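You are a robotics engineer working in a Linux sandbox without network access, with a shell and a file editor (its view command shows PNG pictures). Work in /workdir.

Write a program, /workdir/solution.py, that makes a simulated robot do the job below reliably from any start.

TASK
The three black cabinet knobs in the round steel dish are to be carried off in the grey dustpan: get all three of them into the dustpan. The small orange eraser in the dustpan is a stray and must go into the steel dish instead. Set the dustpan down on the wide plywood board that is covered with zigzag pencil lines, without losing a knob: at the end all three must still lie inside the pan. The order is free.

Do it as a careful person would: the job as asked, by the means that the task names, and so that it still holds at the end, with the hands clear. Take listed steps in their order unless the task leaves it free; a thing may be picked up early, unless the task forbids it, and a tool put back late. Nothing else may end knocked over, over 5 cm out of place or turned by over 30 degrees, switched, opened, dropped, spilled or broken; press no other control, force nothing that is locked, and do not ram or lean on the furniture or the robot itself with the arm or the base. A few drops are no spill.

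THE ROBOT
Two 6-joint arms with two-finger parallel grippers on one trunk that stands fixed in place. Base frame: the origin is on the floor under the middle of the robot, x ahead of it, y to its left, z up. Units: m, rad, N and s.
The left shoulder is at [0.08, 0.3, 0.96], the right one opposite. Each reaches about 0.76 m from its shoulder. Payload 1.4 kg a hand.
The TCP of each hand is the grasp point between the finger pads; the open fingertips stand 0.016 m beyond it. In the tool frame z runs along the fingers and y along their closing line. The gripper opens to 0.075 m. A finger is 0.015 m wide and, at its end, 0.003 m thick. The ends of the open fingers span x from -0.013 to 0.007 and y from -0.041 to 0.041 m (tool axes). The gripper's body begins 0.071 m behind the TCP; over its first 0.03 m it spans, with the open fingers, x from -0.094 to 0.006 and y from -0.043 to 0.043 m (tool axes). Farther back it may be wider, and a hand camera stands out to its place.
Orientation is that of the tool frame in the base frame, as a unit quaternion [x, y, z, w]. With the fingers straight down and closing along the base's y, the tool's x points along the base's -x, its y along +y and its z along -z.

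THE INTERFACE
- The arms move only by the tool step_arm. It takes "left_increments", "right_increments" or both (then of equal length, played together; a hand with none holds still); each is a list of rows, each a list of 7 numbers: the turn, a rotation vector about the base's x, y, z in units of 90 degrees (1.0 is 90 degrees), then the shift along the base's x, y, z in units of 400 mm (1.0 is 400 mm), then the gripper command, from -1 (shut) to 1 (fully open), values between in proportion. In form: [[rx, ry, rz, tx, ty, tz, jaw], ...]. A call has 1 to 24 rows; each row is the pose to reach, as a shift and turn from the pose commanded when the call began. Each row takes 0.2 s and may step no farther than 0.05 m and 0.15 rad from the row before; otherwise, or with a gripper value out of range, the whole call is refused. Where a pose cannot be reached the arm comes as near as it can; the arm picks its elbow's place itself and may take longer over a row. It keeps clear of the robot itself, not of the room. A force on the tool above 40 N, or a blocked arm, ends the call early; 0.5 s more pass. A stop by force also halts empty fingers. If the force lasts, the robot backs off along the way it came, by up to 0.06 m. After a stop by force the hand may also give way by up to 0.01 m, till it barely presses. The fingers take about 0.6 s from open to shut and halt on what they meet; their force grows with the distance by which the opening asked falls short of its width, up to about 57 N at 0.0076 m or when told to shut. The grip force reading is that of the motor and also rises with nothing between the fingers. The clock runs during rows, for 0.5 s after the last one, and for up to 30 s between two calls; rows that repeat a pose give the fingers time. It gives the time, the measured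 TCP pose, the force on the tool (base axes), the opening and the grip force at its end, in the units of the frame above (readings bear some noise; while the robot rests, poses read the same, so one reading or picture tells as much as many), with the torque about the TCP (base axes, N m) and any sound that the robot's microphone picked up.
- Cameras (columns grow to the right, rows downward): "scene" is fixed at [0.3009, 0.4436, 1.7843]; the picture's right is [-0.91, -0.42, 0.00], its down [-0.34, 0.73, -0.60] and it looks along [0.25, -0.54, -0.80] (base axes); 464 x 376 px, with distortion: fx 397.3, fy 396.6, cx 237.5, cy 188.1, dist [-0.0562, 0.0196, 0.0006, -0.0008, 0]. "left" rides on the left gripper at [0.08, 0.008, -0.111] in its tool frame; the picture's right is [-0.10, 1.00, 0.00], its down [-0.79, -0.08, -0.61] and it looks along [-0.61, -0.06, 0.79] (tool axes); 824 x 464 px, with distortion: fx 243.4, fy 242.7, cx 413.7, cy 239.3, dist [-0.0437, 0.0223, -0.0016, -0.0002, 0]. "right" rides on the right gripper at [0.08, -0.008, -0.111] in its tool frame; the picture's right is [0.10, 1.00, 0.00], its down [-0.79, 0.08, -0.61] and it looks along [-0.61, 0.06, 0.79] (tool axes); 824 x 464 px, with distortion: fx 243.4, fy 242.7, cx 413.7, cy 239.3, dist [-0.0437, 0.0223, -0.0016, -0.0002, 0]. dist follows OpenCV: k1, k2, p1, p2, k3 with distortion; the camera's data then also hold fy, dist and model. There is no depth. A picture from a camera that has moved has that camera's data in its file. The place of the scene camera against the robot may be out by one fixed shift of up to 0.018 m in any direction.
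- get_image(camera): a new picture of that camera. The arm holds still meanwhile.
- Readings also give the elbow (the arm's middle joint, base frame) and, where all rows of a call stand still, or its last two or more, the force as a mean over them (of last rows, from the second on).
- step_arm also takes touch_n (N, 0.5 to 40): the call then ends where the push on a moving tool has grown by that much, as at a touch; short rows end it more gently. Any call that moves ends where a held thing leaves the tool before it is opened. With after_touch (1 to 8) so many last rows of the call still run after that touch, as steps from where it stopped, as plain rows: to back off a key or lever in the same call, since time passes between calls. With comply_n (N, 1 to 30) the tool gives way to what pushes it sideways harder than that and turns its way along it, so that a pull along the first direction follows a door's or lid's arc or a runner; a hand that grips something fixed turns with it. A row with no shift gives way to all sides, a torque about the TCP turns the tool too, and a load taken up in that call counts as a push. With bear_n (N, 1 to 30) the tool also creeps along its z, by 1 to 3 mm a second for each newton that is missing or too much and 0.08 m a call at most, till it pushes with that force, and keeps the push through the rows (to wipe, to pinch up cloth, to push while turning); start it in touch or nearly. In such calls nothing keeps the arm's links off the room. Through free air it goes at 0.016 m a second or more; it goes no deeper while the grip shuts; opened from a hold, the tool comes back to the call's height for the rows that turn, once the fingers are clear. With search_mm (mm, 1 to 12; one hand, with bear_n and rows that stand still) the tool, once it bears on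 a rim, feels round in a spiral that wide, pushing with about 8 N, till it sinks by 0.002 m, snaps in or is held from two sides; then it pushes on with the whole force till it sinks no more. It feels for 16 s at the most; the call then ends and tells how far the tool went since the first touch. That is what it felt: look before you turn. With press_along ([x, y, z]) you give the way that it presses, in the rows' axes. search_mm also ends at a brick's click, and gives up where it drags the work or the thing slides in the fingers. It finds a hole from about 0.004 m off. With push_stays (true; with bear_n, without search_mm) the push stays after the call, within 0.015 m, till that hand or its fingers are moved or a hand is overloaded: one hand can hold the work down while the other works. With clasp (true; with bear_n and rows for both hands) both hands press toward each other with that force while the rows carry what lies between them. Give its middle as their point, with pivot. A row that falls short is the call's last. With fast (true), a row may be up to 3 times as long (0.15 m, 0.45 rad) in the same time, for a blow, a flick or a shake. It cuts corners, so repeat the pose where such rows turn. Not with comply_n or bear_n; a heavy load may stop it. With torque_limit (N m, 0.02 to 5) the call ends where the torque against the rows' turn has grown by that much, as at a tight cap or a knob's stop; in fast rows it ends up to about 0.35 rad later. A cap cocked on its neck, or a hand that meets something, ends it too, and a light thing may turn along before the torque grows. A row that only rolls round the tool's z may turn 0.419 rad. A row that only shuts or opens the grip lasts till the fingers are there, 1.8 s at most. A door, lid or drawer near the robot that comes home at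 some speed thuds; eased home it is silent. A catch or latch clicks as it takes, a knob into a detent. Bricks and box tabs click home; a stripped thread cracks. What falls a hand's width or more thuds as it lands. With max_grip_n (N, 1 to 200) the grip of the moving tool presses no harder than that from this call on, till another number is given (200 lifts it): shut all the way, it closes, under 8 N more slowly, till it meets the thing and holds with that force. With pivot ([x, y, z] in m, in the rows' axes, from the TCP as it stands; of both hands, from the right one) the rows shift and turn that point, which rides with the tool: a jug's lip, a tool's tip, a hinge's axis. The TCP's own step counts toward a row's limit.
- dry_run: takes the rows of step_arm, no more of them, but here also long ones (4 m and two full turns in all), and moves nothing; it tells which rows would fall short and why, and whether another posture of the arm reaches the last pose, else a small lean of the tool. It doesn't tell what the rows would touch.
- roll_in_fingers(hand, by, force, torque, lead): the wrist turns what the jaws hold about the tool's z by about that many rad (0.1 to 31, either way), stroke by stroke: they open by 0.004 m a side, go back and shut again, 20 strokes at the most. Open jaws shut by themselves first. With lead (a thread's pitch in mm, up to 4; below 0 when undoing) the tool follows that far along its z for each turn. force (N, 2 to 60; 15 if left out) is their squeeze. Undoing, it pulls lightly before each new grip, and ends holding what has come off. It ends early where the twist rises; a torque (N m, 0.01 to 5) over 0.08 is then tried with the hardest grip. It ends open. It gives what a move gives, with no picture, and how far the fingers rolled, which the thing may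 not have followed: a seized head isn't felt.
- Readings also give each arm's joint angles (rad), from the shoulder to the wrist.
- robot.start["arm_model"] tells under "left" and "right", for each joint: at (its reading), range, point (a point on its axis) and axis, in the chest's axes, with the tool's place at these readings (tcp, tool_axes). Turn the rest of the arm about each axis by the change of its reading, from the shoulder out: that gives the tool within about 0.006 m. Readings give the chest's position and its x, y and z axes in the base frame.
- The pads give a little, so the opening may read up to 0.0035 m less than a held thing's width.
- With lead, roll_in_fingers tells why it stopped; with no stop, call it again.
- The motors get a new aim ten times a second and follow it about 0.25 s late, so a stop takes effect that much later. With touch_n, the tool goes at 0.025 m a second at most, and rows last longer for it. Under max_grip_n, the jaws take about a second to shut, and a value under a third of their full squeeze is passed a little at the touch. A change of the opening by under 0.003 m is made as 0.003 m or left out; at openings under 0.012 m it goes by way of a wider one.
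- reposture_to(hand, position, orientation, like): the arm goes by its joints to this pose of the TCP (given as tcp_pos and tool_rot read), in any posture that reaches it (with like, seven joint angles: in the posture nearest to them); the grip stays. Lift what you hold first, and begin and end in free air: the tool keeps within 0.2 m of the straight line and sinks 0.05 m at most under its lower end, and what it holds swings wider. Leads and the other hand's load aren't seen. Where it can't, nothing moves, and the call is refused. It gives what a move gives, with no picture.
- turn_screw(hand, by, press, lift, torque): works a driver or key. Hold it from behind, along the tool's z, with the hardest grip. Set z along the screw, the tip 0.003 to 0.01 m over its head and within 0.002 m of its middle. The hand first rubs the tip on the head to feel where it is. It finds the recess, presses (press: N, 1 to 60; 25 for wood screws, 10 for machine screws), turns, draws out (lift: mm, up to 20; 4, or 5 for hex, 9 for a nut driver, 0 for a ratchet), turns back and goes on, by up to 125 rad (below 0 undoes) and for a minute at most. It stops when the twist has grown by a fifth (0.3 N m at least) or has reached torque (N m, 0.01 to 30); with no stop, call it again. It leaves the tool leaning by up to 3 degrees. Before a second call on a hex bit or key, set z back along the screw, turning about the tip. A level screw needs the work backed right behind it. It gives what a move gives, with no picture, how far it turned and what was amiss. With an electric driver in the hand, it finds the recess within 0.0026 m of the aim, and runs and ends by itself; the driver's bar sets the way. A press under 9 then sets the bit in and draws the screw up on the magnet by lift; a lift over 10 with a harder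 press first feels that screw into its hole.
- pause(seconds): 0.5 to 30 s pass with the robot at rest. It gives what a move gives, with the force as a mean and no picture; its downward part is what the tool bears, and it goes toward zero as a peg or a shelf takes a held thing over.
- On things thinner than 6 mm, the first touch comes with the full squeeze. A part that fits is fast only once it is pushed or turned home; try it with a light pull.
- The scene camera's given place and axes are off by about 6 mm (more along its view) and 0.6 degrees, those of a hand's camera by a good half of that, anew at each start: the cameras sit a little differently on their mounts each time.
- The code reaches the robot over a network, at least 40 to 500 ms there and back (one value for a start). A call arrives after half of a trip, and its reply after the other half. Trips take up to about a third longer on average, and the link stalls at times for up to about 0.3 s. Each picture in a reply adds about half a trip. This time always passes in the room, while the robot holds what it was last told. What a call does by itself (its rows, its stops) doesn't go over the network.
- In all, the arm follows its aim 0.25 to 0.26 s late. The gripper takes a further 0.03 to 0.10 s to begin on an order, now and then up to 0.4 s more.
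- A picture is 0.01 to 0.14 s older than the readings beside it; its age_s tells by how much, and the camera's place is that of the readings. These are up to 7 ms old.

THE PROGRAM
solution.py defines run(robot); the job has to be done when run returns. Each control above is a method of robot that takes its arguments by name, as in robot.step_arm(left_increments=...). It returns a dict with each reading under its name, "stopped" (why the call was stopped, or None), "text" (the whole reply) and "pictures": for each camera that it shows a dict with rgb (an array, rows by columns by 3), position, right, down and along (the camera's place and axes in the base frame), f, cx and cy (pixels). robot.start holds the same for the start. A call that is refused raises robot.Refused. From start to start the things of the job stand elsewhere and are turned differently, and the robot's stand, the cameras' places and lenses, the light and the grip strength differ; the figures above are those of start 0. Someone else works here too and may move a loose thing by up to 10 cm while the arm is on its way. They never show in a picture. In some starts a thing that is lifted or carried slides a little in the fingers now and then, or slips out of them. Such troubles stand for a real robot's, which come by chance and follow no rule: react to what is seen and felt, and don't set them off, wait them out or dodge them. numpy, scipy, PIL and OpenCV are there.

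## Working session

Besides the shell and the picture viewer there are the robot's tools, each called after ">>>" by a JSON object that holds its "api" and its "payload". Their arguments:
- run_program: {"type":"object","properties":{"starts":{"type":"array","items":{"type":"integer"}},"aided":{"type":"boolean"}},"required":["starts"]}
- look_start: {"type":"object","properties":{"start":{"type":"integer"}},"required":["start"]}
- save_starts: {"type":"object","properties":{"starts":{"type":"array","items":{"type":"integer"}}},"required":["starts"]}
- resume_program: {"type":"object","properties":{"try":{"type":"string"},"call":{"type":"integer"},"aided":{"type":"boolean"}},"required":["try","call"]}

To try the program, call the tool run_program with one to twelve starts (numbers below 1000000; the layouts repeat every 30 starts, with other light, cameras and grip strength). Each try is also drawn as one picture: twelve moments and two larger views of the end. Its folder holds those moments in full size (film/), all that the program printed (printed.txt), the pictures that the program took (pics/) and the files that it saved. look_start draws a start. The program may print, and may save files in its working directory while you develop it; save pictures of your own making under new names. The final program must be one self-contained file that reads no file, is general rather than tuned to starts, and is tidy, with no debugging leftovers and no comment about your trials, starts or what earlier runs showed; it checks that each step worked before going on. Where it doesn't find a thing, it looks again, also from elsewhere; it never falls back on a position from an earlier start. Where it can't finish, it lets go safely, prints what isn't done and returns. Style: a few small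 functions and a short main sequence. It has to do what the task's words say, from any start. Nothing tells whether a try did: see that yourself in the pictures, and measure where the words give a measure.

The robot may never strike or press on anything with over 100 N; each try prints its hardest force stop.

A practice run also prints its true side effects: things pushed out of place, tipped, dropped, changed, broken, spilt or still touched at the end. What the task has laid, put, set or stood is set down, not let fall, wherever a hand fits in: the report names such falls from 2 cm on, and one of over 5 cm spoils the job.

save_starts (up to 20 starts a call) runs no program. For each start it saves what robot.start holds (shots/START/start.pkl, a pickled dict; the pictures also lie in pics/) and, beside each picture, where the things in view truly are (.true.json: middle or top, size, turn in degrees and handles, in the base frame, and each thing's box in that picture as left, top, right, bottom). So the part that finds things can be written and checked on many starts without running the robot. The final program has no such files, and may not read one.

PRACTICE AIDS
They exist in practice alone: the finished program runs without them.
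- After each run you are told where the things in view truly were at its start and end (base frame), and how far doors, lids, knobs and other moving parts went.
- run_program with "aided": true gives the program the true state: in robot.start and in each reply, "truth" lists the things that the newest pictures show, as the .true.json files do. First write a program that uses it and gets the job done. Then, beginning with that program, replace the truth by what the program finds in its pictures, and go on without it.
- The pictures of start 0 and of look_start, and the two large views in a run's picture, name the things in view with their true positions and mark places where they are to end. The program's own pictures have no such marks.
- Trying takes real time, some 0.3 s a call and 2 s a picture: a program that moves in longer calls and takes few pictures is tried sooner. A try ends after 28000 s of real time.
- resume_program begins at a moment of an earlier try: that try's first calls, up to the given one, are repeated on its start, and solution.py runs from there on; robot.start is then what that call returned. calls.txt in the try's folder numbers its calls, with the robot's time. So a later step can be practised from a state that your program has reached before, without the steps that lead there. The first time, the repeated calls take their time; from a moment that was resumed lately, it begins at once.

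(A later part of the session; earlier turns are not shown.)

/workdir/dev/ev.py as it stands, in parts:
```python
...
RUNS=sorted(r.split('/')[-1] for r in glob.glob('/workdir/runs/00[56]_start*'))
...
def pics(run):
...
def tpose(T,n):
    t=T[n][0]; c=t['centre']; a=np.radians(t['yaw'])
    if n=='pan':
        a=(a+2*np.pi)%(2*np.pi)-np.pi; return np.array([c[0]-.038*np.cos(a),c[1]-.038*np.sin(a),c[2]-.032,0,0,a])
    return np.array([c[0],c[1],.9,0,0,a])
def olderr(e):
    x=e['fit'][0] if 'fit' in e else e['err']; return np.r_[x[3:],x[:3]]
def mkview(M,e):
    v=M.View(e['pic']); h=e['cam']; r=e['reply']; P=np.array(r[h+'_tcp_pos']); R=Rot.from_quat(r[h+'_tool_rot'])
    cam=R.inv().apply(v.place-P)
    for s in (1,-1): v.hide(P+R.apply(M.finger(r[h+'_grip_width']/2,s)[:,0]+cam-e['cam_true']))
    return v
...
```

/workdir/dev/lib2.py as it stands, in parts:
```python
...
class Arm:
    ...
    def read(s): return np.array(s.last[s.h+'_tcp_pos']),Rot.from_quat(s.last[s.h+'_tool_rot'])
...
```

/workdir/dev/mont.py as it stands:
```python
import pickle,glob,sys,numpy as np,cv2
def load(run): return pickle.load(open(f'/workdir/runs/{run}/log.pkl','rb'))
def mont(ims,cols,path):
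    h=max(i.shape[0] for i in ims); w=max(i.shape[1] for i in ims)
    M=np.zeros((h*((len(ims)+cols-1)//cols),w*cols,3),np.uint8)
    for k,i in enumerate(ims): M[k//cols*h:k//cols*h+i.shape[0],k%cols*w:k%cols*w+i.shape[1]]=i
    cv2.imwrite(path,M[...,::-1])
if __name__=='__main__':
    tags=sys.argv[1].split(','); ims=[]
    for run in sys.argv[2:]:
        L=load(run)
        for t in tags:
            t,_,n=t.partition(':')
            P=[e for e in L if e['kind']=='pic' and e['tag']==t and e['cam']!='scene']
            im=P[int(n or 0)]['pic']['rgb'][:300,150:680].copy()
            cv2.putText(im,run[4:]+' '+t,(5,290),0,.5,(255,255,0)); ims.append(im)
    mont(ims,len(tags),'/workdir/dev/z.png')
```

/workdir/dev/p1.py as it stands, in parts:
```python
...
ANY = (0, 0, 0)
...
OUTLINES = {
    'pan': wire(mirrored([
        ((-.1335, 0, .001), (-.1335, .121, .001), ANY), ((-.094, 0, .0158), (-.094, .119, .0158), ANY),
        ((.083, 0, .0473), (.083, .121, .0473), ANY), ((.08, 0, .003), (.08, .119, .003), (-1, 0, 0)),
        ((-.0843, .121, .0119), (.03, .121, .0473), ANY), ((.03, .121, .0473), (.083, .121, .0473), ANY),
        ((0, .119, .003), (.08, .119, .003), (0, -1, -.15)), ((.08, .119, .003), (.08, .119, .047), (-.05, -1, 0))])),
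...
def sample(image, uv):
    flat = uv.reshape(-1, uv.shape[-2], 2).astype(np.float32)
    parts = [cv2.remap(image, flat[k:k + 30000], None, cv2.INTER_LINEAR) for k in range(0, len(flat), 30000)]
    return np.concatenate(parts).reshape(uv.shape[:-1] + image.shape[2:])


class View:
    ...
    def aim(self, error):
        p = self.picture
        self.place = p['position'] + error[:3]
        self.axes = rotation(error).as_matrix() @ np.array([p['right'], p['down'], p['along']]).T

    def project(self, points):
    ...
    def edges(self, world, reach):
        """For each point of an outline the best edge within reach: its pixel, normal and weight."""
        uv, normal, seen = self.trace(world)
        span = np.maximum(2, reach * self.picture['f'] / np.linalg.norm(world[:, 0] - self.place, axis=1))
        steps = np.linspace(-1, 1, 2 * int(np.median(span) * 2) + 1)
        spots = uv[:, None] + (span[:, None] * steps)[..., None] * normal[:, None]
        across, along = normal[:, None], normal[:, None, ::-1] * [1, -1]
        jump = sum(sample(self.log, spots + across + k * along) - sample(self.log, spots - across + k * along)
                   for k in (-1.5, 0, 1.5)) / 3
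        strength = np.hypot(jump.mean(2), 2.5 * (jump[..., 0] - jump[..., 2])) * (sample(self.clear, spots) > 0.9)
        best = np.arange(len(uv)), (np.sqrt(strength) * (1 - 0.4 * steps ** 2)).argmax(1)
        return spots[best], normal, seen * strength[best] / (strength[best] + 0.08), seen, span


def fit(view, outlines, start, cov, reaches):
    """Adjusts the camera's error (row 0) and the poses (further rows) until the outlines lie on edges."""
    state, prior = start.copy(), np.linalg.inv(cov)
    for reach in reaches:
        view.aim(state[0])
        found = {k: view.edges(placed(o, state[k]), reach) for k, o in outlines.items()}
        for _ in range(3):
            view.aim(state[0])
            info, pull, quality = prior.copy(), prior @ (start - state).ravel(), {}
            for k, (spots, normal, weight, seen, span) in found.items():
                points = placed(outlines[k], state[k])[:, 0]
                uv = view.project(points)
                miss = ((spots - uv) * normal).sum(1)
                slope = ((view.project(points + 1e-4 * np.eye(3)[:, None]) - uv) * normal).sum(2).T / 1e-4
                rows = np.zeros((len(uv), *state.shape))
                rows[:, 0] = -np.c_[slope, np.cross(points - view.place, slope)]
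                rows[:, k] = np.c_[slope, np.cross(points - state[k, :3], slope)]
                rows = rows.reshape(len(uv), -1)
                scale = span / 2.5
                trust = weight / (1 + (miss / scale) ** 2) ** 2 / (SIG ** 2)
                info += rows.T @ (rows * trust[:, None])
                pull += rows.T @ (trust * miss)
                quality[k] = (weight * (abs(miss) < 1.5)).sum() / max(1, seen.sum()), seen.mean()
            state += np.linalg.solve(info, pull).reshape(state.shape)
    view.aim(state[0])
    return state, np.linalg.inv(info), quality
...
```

View /workdir/dev/z.png

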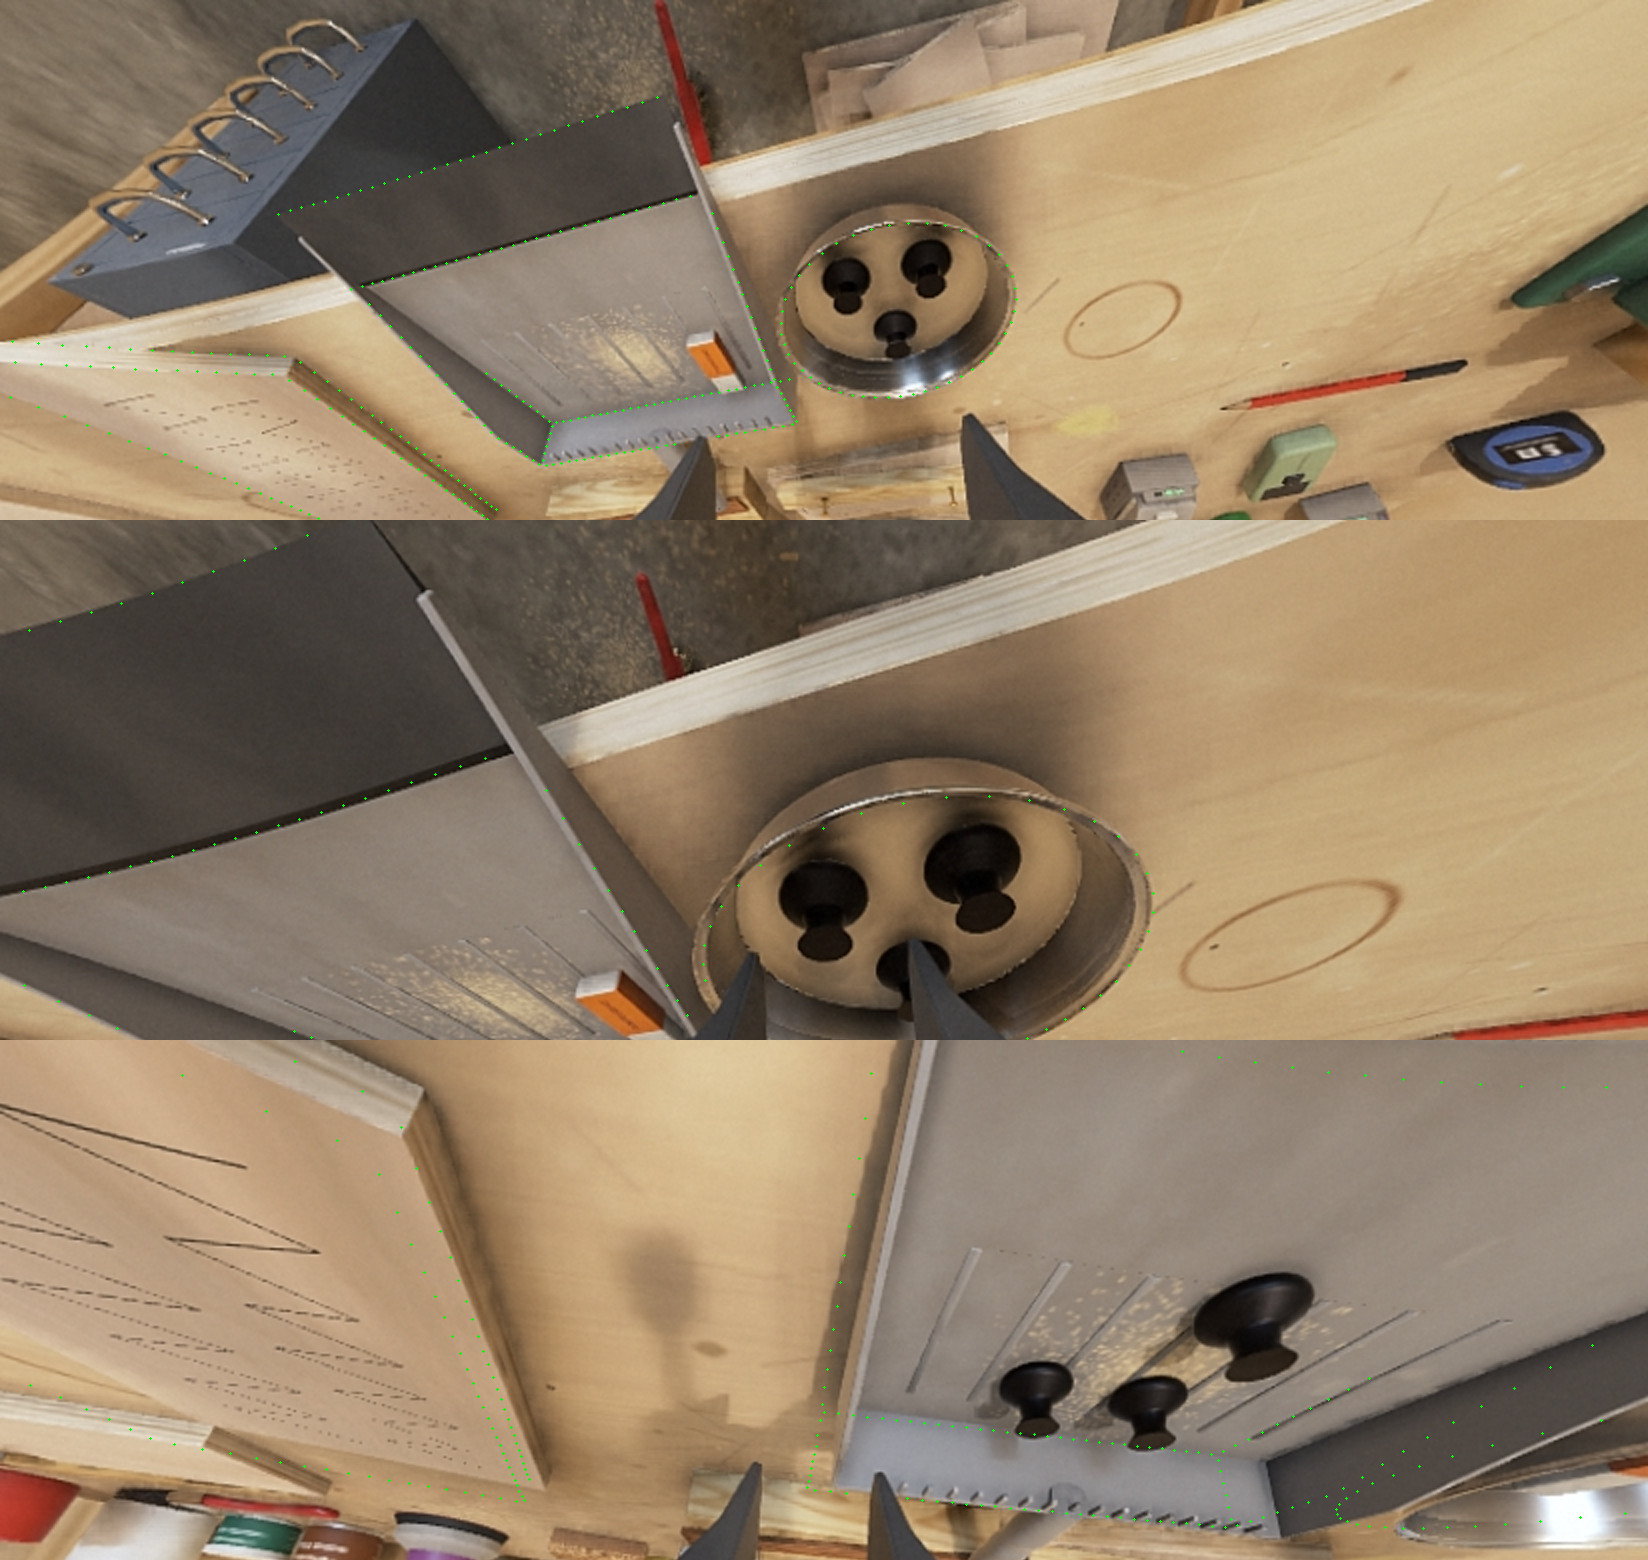

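View /workdir/dev/z2.png

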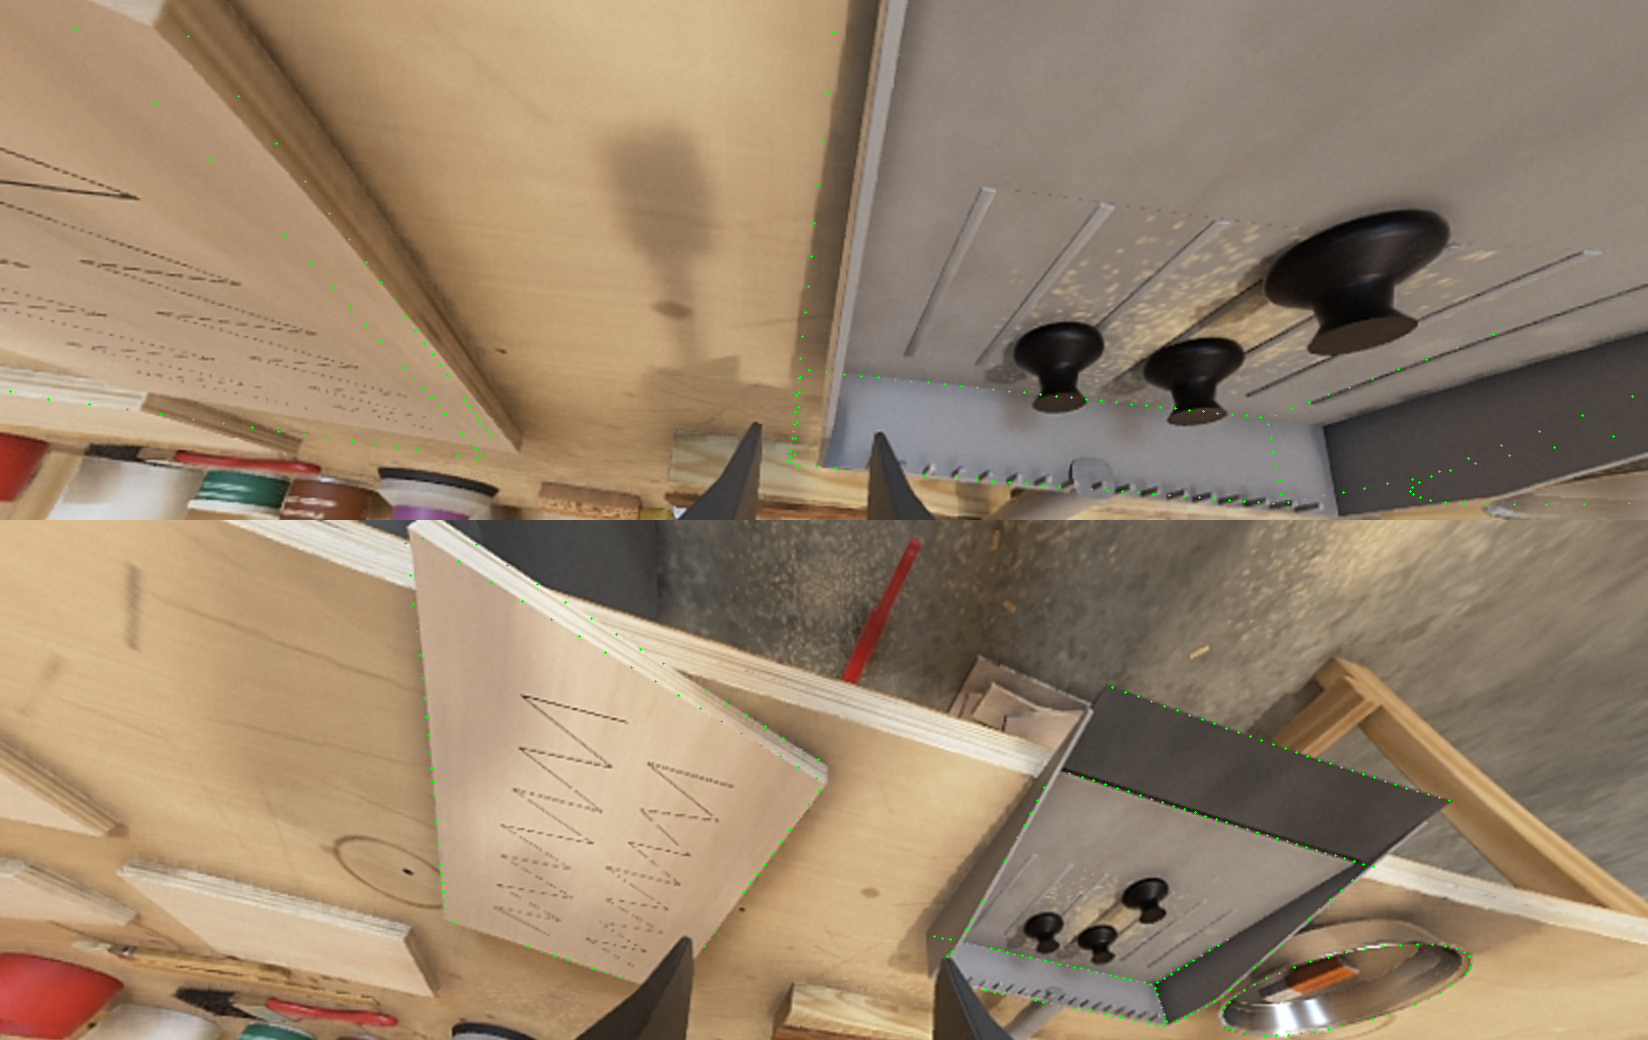

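```bash
cd /workdir/dev && python3 - <<'E'
s=open('p1.py').read()
s=s.replace("seen * strength[best] / (strength[best] + 0.08)","seen / (1 + (0.07 / (strength[best] + 1e-6)) ** 2)")
s=s.replace("def fit(view, outlines, start, cov, reaches):","def fit(view, outlines, start, cov, reaches, guess):").replace("state, prior = start.copy(),","state, prior = guess.copy(),")
s=s.replace("(abs(miss) < 1.5)","(abs(miss) < 0.7 * span)")
s=s.replace("((-.0843, .121, .0119), (.03, .121, .0473), ANY)","((-.11, .121, .004), (.03, .121, .0473), ANY)") if 0 else s
open('p1.py','w').write(s)
E
cat > gt.py <<'E'
from ev import *
import p1 as M, time
from multiprocessing import Pool
cv2.setNumThreads(1)
def one(run):
    out=[]; rng=np.random.default_rng(0); base={}
    for i,e in enumerate(pics(run)):
        if not e['tag'].endswith(('over','near')): continue
        v=mkview(M,e); T=e['T']
        if T['dustpan' if 0 else 'pan'][0]['centre'][2]>.94: continue
        st=np.array([olderr(e)]+[tpose(T,n) for n in M.OUTLINES]); st[0]=base.setdefault(e['cam'],st[0])
        sig=np.r_[[.006]*3,[.03]*3,[1e-4]*18]; cov=np.diag(sig**2)
        O={k+1:o for k,o in enumerate(M.OUTLINES.values())}; best=None; t=time.time()
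        for j in range(14):
            g=st+(rng.normal(size=24)*sig*.7*(j>0)).reshape(4,6)
            if j==1: g[0]=olderr(e)
            s,c,q=M.fit(v,O,st,cov,[.01,.006,.004,.002,.002],g); sc=sum(q[k][0]*q[k][1]*len(O[k]) for k in O)/sum(q[k][1]*len(O[k]) for k in O)
            if best is None or sc>best[0]+.003: best=sc,s,q,j
        out.append((i,e['tag'],e['cam'],best[1][0],best[0],best[2],best[3],time.time()-t))
    return out
if __name__=='__main__':
    with Pool(2) as p: R=dict(zip(RUNS,p.map(one,RUNS)))
    pickle.dump(R,open('gt.pkl','wb'))
    for run in ['006_start7','006_start5']:
        for i,tag,cam,err,sc,q,j,t in R[run]: print(i,tag,cam,(err[:3]*1000).round(1),np.degrees(err[3:]).round(1),'%.2f'%sc,' '.join('%.2f/%.2f'%q[k] for k in q),j,'%.1f'%t)
E
OMP_NUM_THREADS=1 OPENBLAS_NUM_THREADS=1 timeout 550 python3 gt.py
```

```text
0 over left [ 1.3 -2.  -5. ] [-0.5  0.3 -0.3] 0.92 0.93/0.90 0.93/1.00 0.90/0.69 11 0.3
1 over right [ 3.7 -3.  -1.8] [-2.3  4.6  1.3] 0.94 0.95/0.85 0.96/1.00 0.91/0.52 0 0.3
2 knob_hover left [ 1.4 -2.6 -6.1] [-0.6  0.1 -0.5] 0.93 0.93/0.65 0.89/0.81 0.95/0.16 1 0.3
3 knob_near left [ 1.4 -2.4 -6.1] [-0.4 -0.2 -0.8] 0.88 0.87/0.45 0.87/0.77 0.95/0.05 1 0.3
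6 put_hover left [ 0.3 -1.7 -5.6] [0.3 0.4 0. ] 0.90 0.88/0.68 0.89/0.27 0.92/0.70 8 0.3
8 over left [ 1.6 -3.3 -5.7] [-0.5  0.4 -0.5] 0.93 0.94/0.92 0.94/1.00 0.91/0.71 6 0.3
9 knob_hover left [ 2.7 -2.9 -5.1] [-0.7  0.4 -0.3] 0.91 0.92/0.74 0.85/0.83 0.95/0.17 13 0.3
10 knob_near left [ 1.8  0.7 -2.1] [-0.6  0.4 -0.8] 0.79 0.87/0.37 0.63/0.75 0.99/0.01 3 0.3
13 put_hover left [ 2.  -0.8 -4.3] [ 0.5  0.7 -0.3] 0.87 0.81/0.58 0.00/0.00 0.92/0.75 0 0.3
15 over left [ 1.9 -3.5 -5.5] [-0.5  0.5 -0.5] 0.92 0.93/0.92 0.94/1.00 0.89/0.69 0 0.3
16 knob_hover left [-0.1 -2.8 -5.2] [-0.6  0.1 -0.2] 0.91 0.92/0.61 0.87/0.96 0.94/0.22 6 0.3
17 knob_near left [ 4.3 -0.1 -5.2] [-0.8  0.8 -0.4] 0.85 0.85/0.51 0.96/0.88 0.37/0.07 10 0.3
20 put_hover left [-0.1 -2.3 -8.7] [ 0.1 -0.2  0.1] 0.90 0.90/0.72 0.73/0.33 0.92/0.61 0 0.3
22 over left [ 1.6 -3.6 -5.3] [-0.5  0.4 -0.4] 0.92 0.93/0.90 0.92/1.00 0.91/0.71 0 0.3
23 eraser_hover left [ 6.1  0.5 -4.7] [-0.1  1.1 -0.3] 0.90 0.91/0.62 0.88/0.71 0.90/0.30 0 0.3
24 eraser_near left [ 6.1  0.1 -5.6] [-0.   0.8 -0.3] 0.89 0.87/0.56 0.93/0.58 0.93/0.22 11 0.3
27 dish_hover left [ 2.4 -1.8 -5.3] [-0.3  0.4 -0.9] 0.87 0.90/0.63 0.85/0.92 0.83/0.36 1 0.3
29 over left [ 1.6 -2.4 -5.6] [-0.5  0.4 -0.2] 0.92 0.93/0.88 0.92/1.00 0.90/0.65 2 0.3
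30 over right [ 3.8 -2.7 -1.8] [-2.3  4.6  1.4] 0.93 0.94/0.87 0.94/1.00 0.91/0.52 0 0.3
31 wall_hover right [ 4.8 -8.6 -6. ] [-3.9  4.6  1.2] 0.90 0.93/0.56 0.96/0.42 0.86/0.47 5 0.3
32 wall_near right [ 2.9 -7.5 -5.9] [-3.9  4.7  1.7] 0.84 0.86/0.56 0.83/0.31 0.81/0.42 3 0.3
0 over left [ 0.4 -0.1  4. ] [0.8 0.9 1.4] 0.89 0.94/0.88 0.89/0.94 0.81/0.75 11 0.3
1 over right [-0.4 -4.3  6. ] [0.5 0.8 1.4] 0.94 0.96/0.85 0.92/1.00 0.93/0.62 0 0.3
2 knob_hover left [ 1.1 -2.2 -0.9] [0.3 0.9 1.2] 0.83 0.94/0.69 0.90/0.81 0.52/0.33 0 0.3
3 knob_near left [-0.  -1.2  1.6] [0.4 1.4 1.4] 0.79 0.91/0.45 0.91/0.79 0.27/0.18 0 0.3
6 put_hover left [ 0.8 -1.9 -2.5] [0.5 1.1 2.3] 0.78 0.87/0.66 0.89/0.33 0.61/0.46 8 0.3
8 over left [ 1.5 -0.1  3.2] [0.7 1.2 1. ] 0.90 0.93/0.87 0.93/1.00 0.83/0.75 6 0.3
9 knob_hover left [ 0.4 -0.2  2.7] [0.1 1.5 1.3] 0.85 0.93/0.63 0.93/0.85 0.52/0.24 12 0.3
10 knob_near left [1.1 0.3 1.1] [-0.   1.5  1.1] 0.82 0.91/0.49 0.94/0.77 0.35/0.15 0 0.3
13 put_hover left [ 0.7  1.6 -3.6] [0.6 0.8 1.2] 0.80 0.88/0.62 0.00/0.00 0.72/0.75 9 0.3
15 over left [ 2.1 -1.9  1.2] [0.7 1.1 1. ] 0.88 0.94/0.82 0.84/0.90 0.81/0.74 1 0.3
16 knob_hover left [2.4 1.3 1.6] [-0.4  2.   1.1] 0.84 0.89/0.53 0.95/1.00 0.51/0.20 0 0.3
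17 knob_near left [2.2 2.  0.8] [-0.4  2.1  1. ] 0.79 0.86/0.49 0.94/0.90 0.24/0.14 1 0.3
20 put_hover left [ 1.2  1.7 -1.9] [0.7 1.  1.2] 0.85 0.90/0.78 0.91/0.44 0.77/0.73 12 0.3
22 over left [ 1.6 -1.3  0.3] [0.7 1.  0.8] 0.89 0.94/0.85 0.89/0.94 0.82/0.75 11 0.3
23 eraser_hover left [ 2.5 -0.6 -0.9] [0.4 1.4 1.7] 0.79 0.88/0.63 0.90/0.73 0.48/0.29 0 0.3
24 eraser_near left [ 0.1 -3.9 -1.4] [0.6 1.  2. ] 0.78 0.91/0.59 0.84/0.62 0.40/0.25 9 0.3
27 dish_hover left [0.  0.5 1.4] [0.2 1.3 1.1] 0.79 0.92/0.54 0.75/1.00 0.40/0.20 1 0.3
29 over left [ 1.9 -0.4  0.3] [0.6 1.  1.3] 0.88 0.94/0.83 0.84/0.94 0.81/0.75 0 0.3
30 over right [-0.6 -3.5  5.8] [0.5 0.8 1.4] 0.95 0.96/0.80 0.94/1.00 0.93/0.62 0 0.3
31 wall_hover right [-0.7 -9.7  2.8] [-1.5  1.7  1.6] 0.91 0.93/0.55 0.96/0.38 0.86/0.37 5 0.3
32 wall_near right [-0.9 -9.9  2. ] [-1.5  1.6  1.5] 0.91 0.93/0.54 0.93/0.35 0.88/0.36 2 0.3
```

```bash
cd /workdir/dev && cat >> p1.py <<'E'


def grid(*axes):
    return np.stack(np.meshgrid(*axes, indexing='ij'), -1).reshape(-1, len(axes))


def spread(shape, poses):
    """A shape's points at each of many (x, y, z, yaw)."""
    c, s = np.cos(poses[:, 3:]), np.sin(poses[:, 3:])
    x, y, z = shape.T
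    return np.stack([c * x - s * y, s * x + c * y, z + 0 * c], -1) + poses[:, None, :3]


def peaks(poses, score, count, apart, turn=0.0):
    best, score = [], score.copy()
    for _ in range(count):
        k = score.argmax()
        best.append((poses[k], score[k]))
        score[np.hypot(np.hypot(*(poses - poses[k])[:, :2].T), turn * (poses[:, 3] - poses[k, 3])) < apart] = -9
    return best


def likely_poses(view, outline, poses, count):
    """The poses at which an outline runs best along the picture's edges."""
    channels = np.dstack([view.log.mean(2), 2.5 * (view.log[..., 0] - view.log[..., 2])])
    gy, gx = np.gradient(cv2.GaussianBlur(channels, (0, 0), 0.8), axis=(0, 1))
    tensor = np.dstack([gx * gx - gy * gy, 2 * gx * gy, gx * gx + gy * gy]).reshape(*gx.shape[:2], 3, 2).sum(3)
    tensor = cv2.GaussianBlur(tensor / np.sqrt(tensor[..., 2:] + 1e-6), (0, 0), BL)
    flow = tensor[..., :2] / (tensor[..., 2:] + C0) * view.clear[..., None]
    few = outline[::len(outline) // 45]
    uv = view.project(spread(few[:, 0], poses))
    du, dv = np.moveaxis(view.project(spread(few[:, 0] + 1e-3 * few[:, 1], poses)) - uv, -1, 0)
    at = sample(flow, uv)
    score = ((at[..., 0] * (dv * dv - du * du) - at[..., 1] * 2 * du * dv) / (du * du + dv * dv + 1e-9)).mean(1)
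    return peaks(poses, score, count, 0.025, 0.1)
BL=3.0; C0=.02
E
cat > t7.py <<'E'
from ev import *
import p1 as M, time
from multiprocessing import Pool
cv2.setNumThreads(1)
GT=pickle.load(open('gt.pkl','rb'))
def one(run):
    P=list(pics(run)); rng=np.random.default_rng(1); out=[]
    for i,tag,cam,err,*_ in GT[run]:
        if tag!='over' or not (i<2 or i>26): continue
        e=P[i]; v=mkview(M,e); T=e['T']
        line=f'{run} {i} {cam} {np.degrees(err[3:]).round(0)}'
        for name in ('pan','dish' if cam=='left' else 'board'):
            first=name=='pan'; e0=err+np.r_[rng.normal(size=3)*.005,np.radians(rng.uniform(-6,6,3))]*first
            v.aim(e0); t=time.time(); O=M.OUTLINES[name]
            yaws={'pan':np.arange(-.75,.8,.15),'dish':[0],'board':np.arange(0,np.pi,.13)}[name]
            poses=M.grid(np.arange(.44,.82,.012),v.place[1]+np.arange(-.42,.42,.012),[.9],yaws)
            C=M.likely_poses(v,O,poses,14); t1=time.time()-t; res=[]
            sig=np.r_[[.006]*3,[.05]*3] if first else np.r_[[.001]*3,[.004]*3]
            cov=np.diag(np.r_[sig,.05,.05,1e-4,1e-4,1e-4,.3 if name!='dish' else 1e-4]**2)
            for p,sc in C:
                st=np.array([e0,[*p[:3],0,0,p[3]]]); s,c,q=M.fit(v,{1:O},st,cov,[.03,.02,.015,.01,.006,.004,.002,.002],st)
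                cm=v.axes.T@(s[1,:3]-v.place); v.aim(err); d=np.linalg.norm(cm-v.axes.T@(tpose(T,name)[:3]-v.place))
                res.append((q[1][0],q[1][1],d,sc))
            res=np.array(res); ok=res[:,2]<.008
            line+=f' | {name} ok {ok.sum()} first {ok.argmax()} q %.2f vis %.2f d %.1f sc %.2f; bad q %.2f sc %.2f t %.1f'%(res[ok,0].max(initial=0),res[ok,1].max(initial=0),res[ok,2][res[ok,0].argmax()]*1000 if ok.any() else -1,res[ok,3].max(initial=0),res[~ok,0].max(initial=0),res[~ok,3].max(initial=0),t1)
        out.append(line)
    return out
if __name__=='__main__':
    with Pool(2) as p:
        for o in p.map(one,RUNS): print('\n'.join(o))
E
export OMP_NUM_THREADS=1 OPENBLAS_NUM_THREADS=1; timeout 550 python3 t7.py
```

```text
005_start0 0 left [-1.  0.  2.] | pan ok 2 first 0 q 0.93 vis 0.92 d 1.0 sc 0.45; bad q 0.77 sc 0.38 t 0.4 | dish ok 1 first 0 q 0.90 vis 1.00 d 3.5 sc 0.60; bad q 0.77 sc 0.41 t 0.1
005_start0 1 right [ 0. -4.  1.] | pan ok 3 first 0 q 0.94 vis 0.92 d 3.3 sc 0.44; bad q 0.76 sc 0.37 t 0.2 | board ok 2 first 0 q 0.91 vis 0.75 d 0.6 sc 0.50; bad q 0.69 sc 0.44 t 0.7
005_start0 29 left [-1.  0.  2.] | pan ok 1 first 1 q 0.94 vis 0.88 d 0.4 sc 0.35; bad q 0.68 sc 0.38 t 0.2 | dish ok 1 first 0 q 0.92 vis 1.00 d 3.8 sc 0.57; bad q 0.74 sc 0.39 t 0.1
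005_start0 30 right [ 0. -4.  1.] | pan ok 0 first 0 q 0.00 vis 0.00 d -1.0 sc 0.00; bad q 0.76 sc 0.33 t 0.2 | board ok 2 first 0 q 0.92 vis 0.75 d 0.8 sc 0.50; bad q 0.70 sc 0.44 t 0.7
005_start15 0 left [-1.  4.  2.] | pan ok 0 first 0 q 0.00 vis 0.00 d -1.0 sc 0.00; bad q 0.81 sc 0.41 t 0.2 | dish ok 1 first 0 q 0.91 vis 1.00 d 1.0 sc 0.56; bad q 0.72 sc 0.40 t 0.0
005_start15 1 right [-3.  1.  2.] | pan ok 3 first 0 q 0.95 vis 0.88 d 1.8 sc 0.40; bad q 0.76 sc 0.32 t 0.2 | board ok 2 first 0 q 0.81 vis 0.61 d 1.0 sc 0.43; bad q 0.75 sc 0.39 t 0.6
005_start15 29 left [-1.  4.  2.] | pan ok 2 first 3 q 0.95 vis 0.89 d 2.9 sc 0.29; bad q 0.76 sc 0.36 t 0.2 | dish ok 1 first 0 q 0.92 vis 1.00 d 0.9 sc 0.55; bad q 0.76 sc 0.39 t 0.1
005_start15 30 right [-3.  1.  2.] | pan ok 0 first 0 q 0.00 vis 0.00 d -1.0 sc 0.00; bad q 0.81 sc 0.36 t 0.2 | board ok 2 first 0 q 0.82 vis 0.66 d 2.2 sc 0.47; bad q 0.76 sc 0.39 t 0.6
005_start3 0 left [ 0. -0. -1.] | pan ok 2 first 0 q 0.94 vis 0.87 d 0.9 sc 0.49; bad q 0.71 sc 0.39 t 0.3 | dish ok 2 first 0 q 0.94 vis 0.96 d 4.6 sc 0.49; bad q 0.80 sc 0.37 t 0.1
005_start3 1 right [-2. -0.  2.] | pan ok 1 first 0 q 0.95 vis 0.79 d 1.0 sc 0.39; bad q 0.88 sc 0.38 t 0.2 | board ok 2 first 0 q 0.85 vis 0.63 d 0.3 sc 0.42; bad q 0.72 sc 0.38 t 0.6
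005_start3 29 left [-0. -0. -1.] | pan ok 1 first 2 q 0.82 vis 0.83 d 6.0 sc 0.34; bad q 0.69 sc 0.37 t 0.2 | dish ok 2 first 0 q 0.92 vis 0.90 d 3.8 sc 0.49; bad q 0.72 sc 0.35 t 0.0
005_start3 30 right [-2. -0.  2.] | pan ok 0 first 0 q 0.00 vis 0.00 d -1.0 sc 0.00; bad q 0.64 sc 0.31 t 0.3 | board ok 2 first 0 q 0.86 vis 0.65 d 0.2 sc 0.41; bad q 0.73 sc 0.40 t 0.6
006_start1 0 left [ 1.  4. -2.] | pan ok 1 first 0 q 0.93 vis 0.88 d 0.6 sc 0.39; bad q 0.68 sc 0.37 t 0.2 | dish ok 1 first 0 q 0.92 vis 1.00 d 3.9 sc 0.55; bad q 0.79 sc 0.40 t 0.0
006_start1 1 right [ 1.  1. -2.] | pan ok 5 first 0 q 0.93 vis 0.92 d 1.5 sc 0.45; bad q 0.71 sc 0.36 t 0.2 | board ok 1 first 0 q 0.86 vis 0.72 d 1.5 sc 0.49; bad q 0.71 sc 0.44 t 0.6
006_start1 31 left [ 1.  5. -2.] | pan ok 2 first 5 q 0.89 vis 0.88 d 3.0 sc 0.28; bad q 0.70 sc 0.35 t 0.2 | dish ok 1 first 0 q 0.93 vis 1.00 d 3.7 sc 0.48; bad q 0.78 sc 0.40 t 0.0
006_start1 32 right [ 1.  1. -2.] | pan ok 0 first 0 q 0.00 vis 0.00 d -1.0 sc 0.00; bad q 0.71 sc 0.32 t 0.2 | board ok 2 first 0 q 0.87 vis 0.71 d 1.2 sc 0.49; bad q 0.68 sc 0.44 t 0.6
006_start10 0 left [-1. -1. -1.] | pan ok 1 first 1 q 0.92 vis 0.92 d 1.9 sc 0.38; bad q 0.77 sc 0.38 t 0.2 | dish ok 1 first 0 q 0.91 vis 1.00 d 1.4 sc 0.54; bad q 0.76 sc 0.39 t 0.0
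006_start10 1 right [-1. -2. -0.] | pan ok 5 first 0 q 0.92 vis 0.92 d 1.5 sc 0.48; bad q 0.72 sc 0.36 t 0.2 | board ok 1 first 3 q 0.84 vis 0.57 d 0.9 sc 0.37; bad q 0.69 sc 0.43 t 0.5
006_start10 29 left [-1. -1. -1.] | pan ok 2 first 6 q 0.93 vis 0.88 d 3.5 sc 0.25; bad q 0.74 sc 0.35 t 0.2 | dish ok 1 first 0 q 0.91 vis 1.00 d 1.7 sc 0.52; bad q 0.76 sc 0.38 t 0.0
006_start10 30 right [-1. -2. -0.] | pan ok 0 first 0 q 0.00 vis 0.00 d -1.0 sc 0.00; bad q 0.73 sc 0.31 t 0.2 | board ok 1 first 3 q 0.84 vis 0.56 d 0.6 sc 0.36; bad q 0.70 sc 0.43 t 0.6
006_start14 0 left [-3.  1.  4.] | pan ok 2 first 0 q 0.92 vis 0.92 d 0.7 sc 0.40; bad q 0.78 sc 0.36 t 0.2 | dish ok 1 first 0 q 0.91 vis 1.00 d 0.8 sc 0.58; bad q 0.73 sc 0.38 t 0.1
006_start14 1 right [ 1. -3.  1.] | pan ok 1 first 0 q 0.93 vis 0.92 d 2.8 sc 0.46; bad q 0.75 sc 0.36 t 0.2 | board ok 1 first 0 q 0.90 vis 0.55 d 0.6 sc 0.46; bad q 0.68 sc 0.44 t 0.4
006_start14 30 left [-3.  1.  4.] | pan ok 2 first 1 q 0.92 vis 0.88 d 0.8 sc 0.32; bad q 0.69 sc 0.35 t 0.2 | dish ok 1 first 0 q 0.88 vis 1.00 d 1.0 sc 0.53; bad q 0.72 sc 0.38 t 0.1
006_start14 31 right [ 1. -4.  1.] | pan ok 0 first 0 q 0.00 vis 0.00 d -1.0 sc 0.00; bad q 0.79 sc 0.30 t 0.2 | board ok 1 first 0 q 0.91 vis 0.54 d 0.5 sc 0.47; bad q 0.69 sc 0.44 t 0.6
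006_start21 0 left [-0. -3. -0.] | pan ok 1 first 0 q 0.95 vis 0.89 d 1.6 sc 0.51; bad q 0.73 sc 0.42 t 0.2 | dish ok 1 first 0 q 0.96 vis 1.00 d 4.3 sc 0.60; bad q 0.79 sc 0.37 t 0.1
006_start21 1 right [ 2. -1. -2.] | pan ok 2 first 0 q 0.93 vis 0.88 d 1.0 sc 0.44; bad q 0.84 sc 0.39 t 0.2 | board ok 3 first 0 q 0.93 vis 0.62 d 0.5 sc 0.43; bad q 0.64 sc 0.42 t 0.5
006_start21 29 left [ 0. -3. -0.] | pan ok 0 first 0 q 0.00 vis 0.00 d -1.0 sc 0.00; bad q 0.81 sc 0.33 t 0.2 | dish ok 1 first 0 q 0.95 vis 0.94 d 4.6 sc 0.55; bad q 0.79 sc 0.35 t 0.0
006_start21 30 right [ 2. -1. -2.] | pan ok 0 first 0 q 0.00 vis 0.00 d -1.0 sc 0.00; bad q 0.73 sc 0.32 t 0.2 | board ok 3 first 0 q 0.93 vis 0.63 d 0.9 sc 0.43; bad q 0.71 sc 0.41 t 0.6
006_start22 0 left [-1. -2.  1.] | pan ok 2 first 0 q 0.94 vis 0.92 d 0.4 sc 0.45; bad q 0.74 sc 0.38 t 0.2 | dish ok 1 first 0 q 0.94 vis 1.00 d 0.7 sc 0.58; bad q 0.65 sc 0.40 t 0.1
006_start22 1 right [-1.  1.  1.] | pan ok 2 first 0 q 0.94 vis 0.89 d 2.6 sc 0.46; bad q 0.76 sc 0.35 t 0.2 | board ok 1 first 3 q 0.92 vis 0.58 d 0.6 sc 0.38; bad q 0.70 sc 0.43 t 0.6
006_start22 29 left [-1. -2.  1.] | pan ok 2 first 1 q 0.94 vis 0.89 d 0.8 sc 0.33; bad q 0.71 sc 0.37 t 0.2 | dish ok 1 first 0 q 0.92 vis 1.00 d 2.5 sc 0.54; bad q 0.68 sc 0.37 t 0.0
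006_start22 30 right [-1.  1.  1.] | pan ok 0 first 0 q 0.00 vis 0.00 d -1.0 sc 0.00; bad q 0.71 sc 0.32 t 0.2 | board ok 2 first 2 q 0.92 vis 0.54 d 0.5 sc 0.38; bad q 0.70 sc 0.43 t 0.5
006_start5 0 left [1. 1. 1.] | pan ok 2 first 0 q 0.93 vis 0.88 d 0.6 sc 0.51; bad q 0.66 sc 0.40 t 0.2 | dish ok 1 first 0 q 0.94 vis 0.96 d 4.1 sc 0.52; bad q 0.77 sc 0.40 t 0.0
006_start5 1 right [1. 1. 1.] | pan ok 2 first 0 q 0.94 vis 0.85 d 1.9 sc 0.42; bad q 0.80 sc 0.40 t 0.2 | board ok 1 first 12 q 0.93 vis 0.62 d 0.6 sc 0.33; bad q 0.68 sc 0.49 t 0.5
006_start5 29 left [1. 1. 1.] | pan ok 1 first 2 q 0.92 vis 0.84 d 1.5 sc 0.34; bad q 0.70 sc 0.38 t 0.2 | dish ok 2 first 0 q 0.92 vis 0.92 d 4.5 sc 0.49; bad q 0.77 sc 0.38 t 0.1
006_start5 30 right [1. 1. 1.] | pan ok 0 first 0 q 0.00 vis 0.00 d -1.0 sc 0.00; bad q 0.63 sc 0.33 t 0.2 | board ok 1 first 13 q 0.93 vis 0.62 d 0.4 sc 0.34; bad q 0.65 sc 0.47 t 0.4
006_start7 0 left [-1.  0. -0.] | pan ok 1 first 0 q 0.93 vis 0.90 d 0.8 sc 0.42; bad q 0.72 sc 0.38 t 0.2 | dish ok 1 first 0 q 0.93 vis 1.00 d 0.6 sc 0.54; bad q 0.78 sc 0.38 t 0.0
006_start7 1 right [-2.  5.  1.] | pan ok 1 first 0 q 0.94 vis 0.85 d 2.8 sc 0.47; bad q 0.75 sc 0.35 t 0.2 | board ok 0 first 0 q 0.00 vis 0.00 d -1.0 sc 0.00; bad q 0.67 sc 0.45 t 0.5
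006_start7 29 left [-1.  0. -0.] | pan ok 1 first 1 q 0.92 vis 0.88 d 0.5 sc 0.33; bad q 0.68 sc 0.36 t 0.2 | dish ok 1 first 0 q 0.90 vis 1.00 d 0.6 sc 0.52; bad q 0.80 sc 0.39 t 0.1
006_start7 30 right [-2.  5.  1.] | pan ok 0 first 0 q 0.00 vis 0.00 d -1.0 sc 0.00; bad q 0.68 sc 0.32 t 0.2 | board ok 0 first 0 q 0.00 vis 0.00 d -1.0 sc 0.00; bad q 0.68 sc 0.44 t 0.6
006_start8 0 left [ 0.  2. -2.] | pan ok 2 first 0 q 0.94 vis 0.88 d 0.7 sc 0.43; bad q 0.69 sc 0.34 t 0.2 | dish ok 1 first 0 q 0.93 vis 1.00 d 3.9 sc 0.62; bad q 0.74 sc 0.38 t 0.0
006_start8 1 right [-1. -3. -1.] | pan ok 2 first 0 q 0.94 vis 0.92 d 3.0 sc 0.45; bad q 0.76 sc 0.39 t 0.2 | board ok 1 first 0 q 0.93 vis 0.65 d 0.7 sc 0.50; bad q 0.78 sc 0.46 t 0.4
006_start8 31 left [ 0.  2. -2.] | pan ok 1 first 3 q 0.94 vis 0.88 d 1.2 sc 0.28; bad q 0.72 sc 0.34 t 0.2 | dish ok 1 first 0 q 0.90 vis 1.00 d 3.6 sc 0.54; bad q 0.73 sc 0.34 t 0.0
006_start8 32 right [-1. -3. -1.] | pan ok 0 first 0 q 0.00 vis 0.00 d -1.0 sc 0.00; bad q 0.69 sc 0.33 t 0.2 | board ok 1 first 0 q 0.93 vis 0.65 d 0.7 sc 0.49; bad q 0.75 sc 0.46 t 0.5
```

```bash
cd /workdir/dev && cat > t8.py <<'E'
from ev import *
import p1 as M
GT=pickle.load(open('gt.pkl','rb')); ims=[]
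for run in ['006_start5','006_start7','005_start15']:
    P=list(pics(run)); i,tag,cam,err,*_=[g for g in GT[run] if g[1]=='over'][-1]
    e=P[i]; v=mkview(M,e); v.aim(err); L=v.log; g=L.mean(2)
    warm=L[...,0]-L[...,2]; pen=cv2.morphologyEx(g,cv2.MORPH_BLACKHAT,np.ones((5,5)))
    b=tpose(e['T'],'board'); G=M.grid(np.arange(-.14,.14,.001),np.arange(-.19,.19,.001))
    W=M.spread(np.c_[G[:,::-1],0*G[:,0]+.018],np.array([[*b[:3],b[5]]]))[0]; uv=v.project(W).reshape(280,380,2)
    top=M.sample(v.picture['rgb'],uv)
    f=lambda a:np.repeat(np.clip(a*255,0,255).astype(np.uint8)[:280,:,None],3,2)
    ims.append(np.hstack([f(warm)[:,100:724],f(pen*6)[:,100:724],top]))
mont(ims,1,'z.png')
E
python3 t8.py
```

```text
(no output)
```

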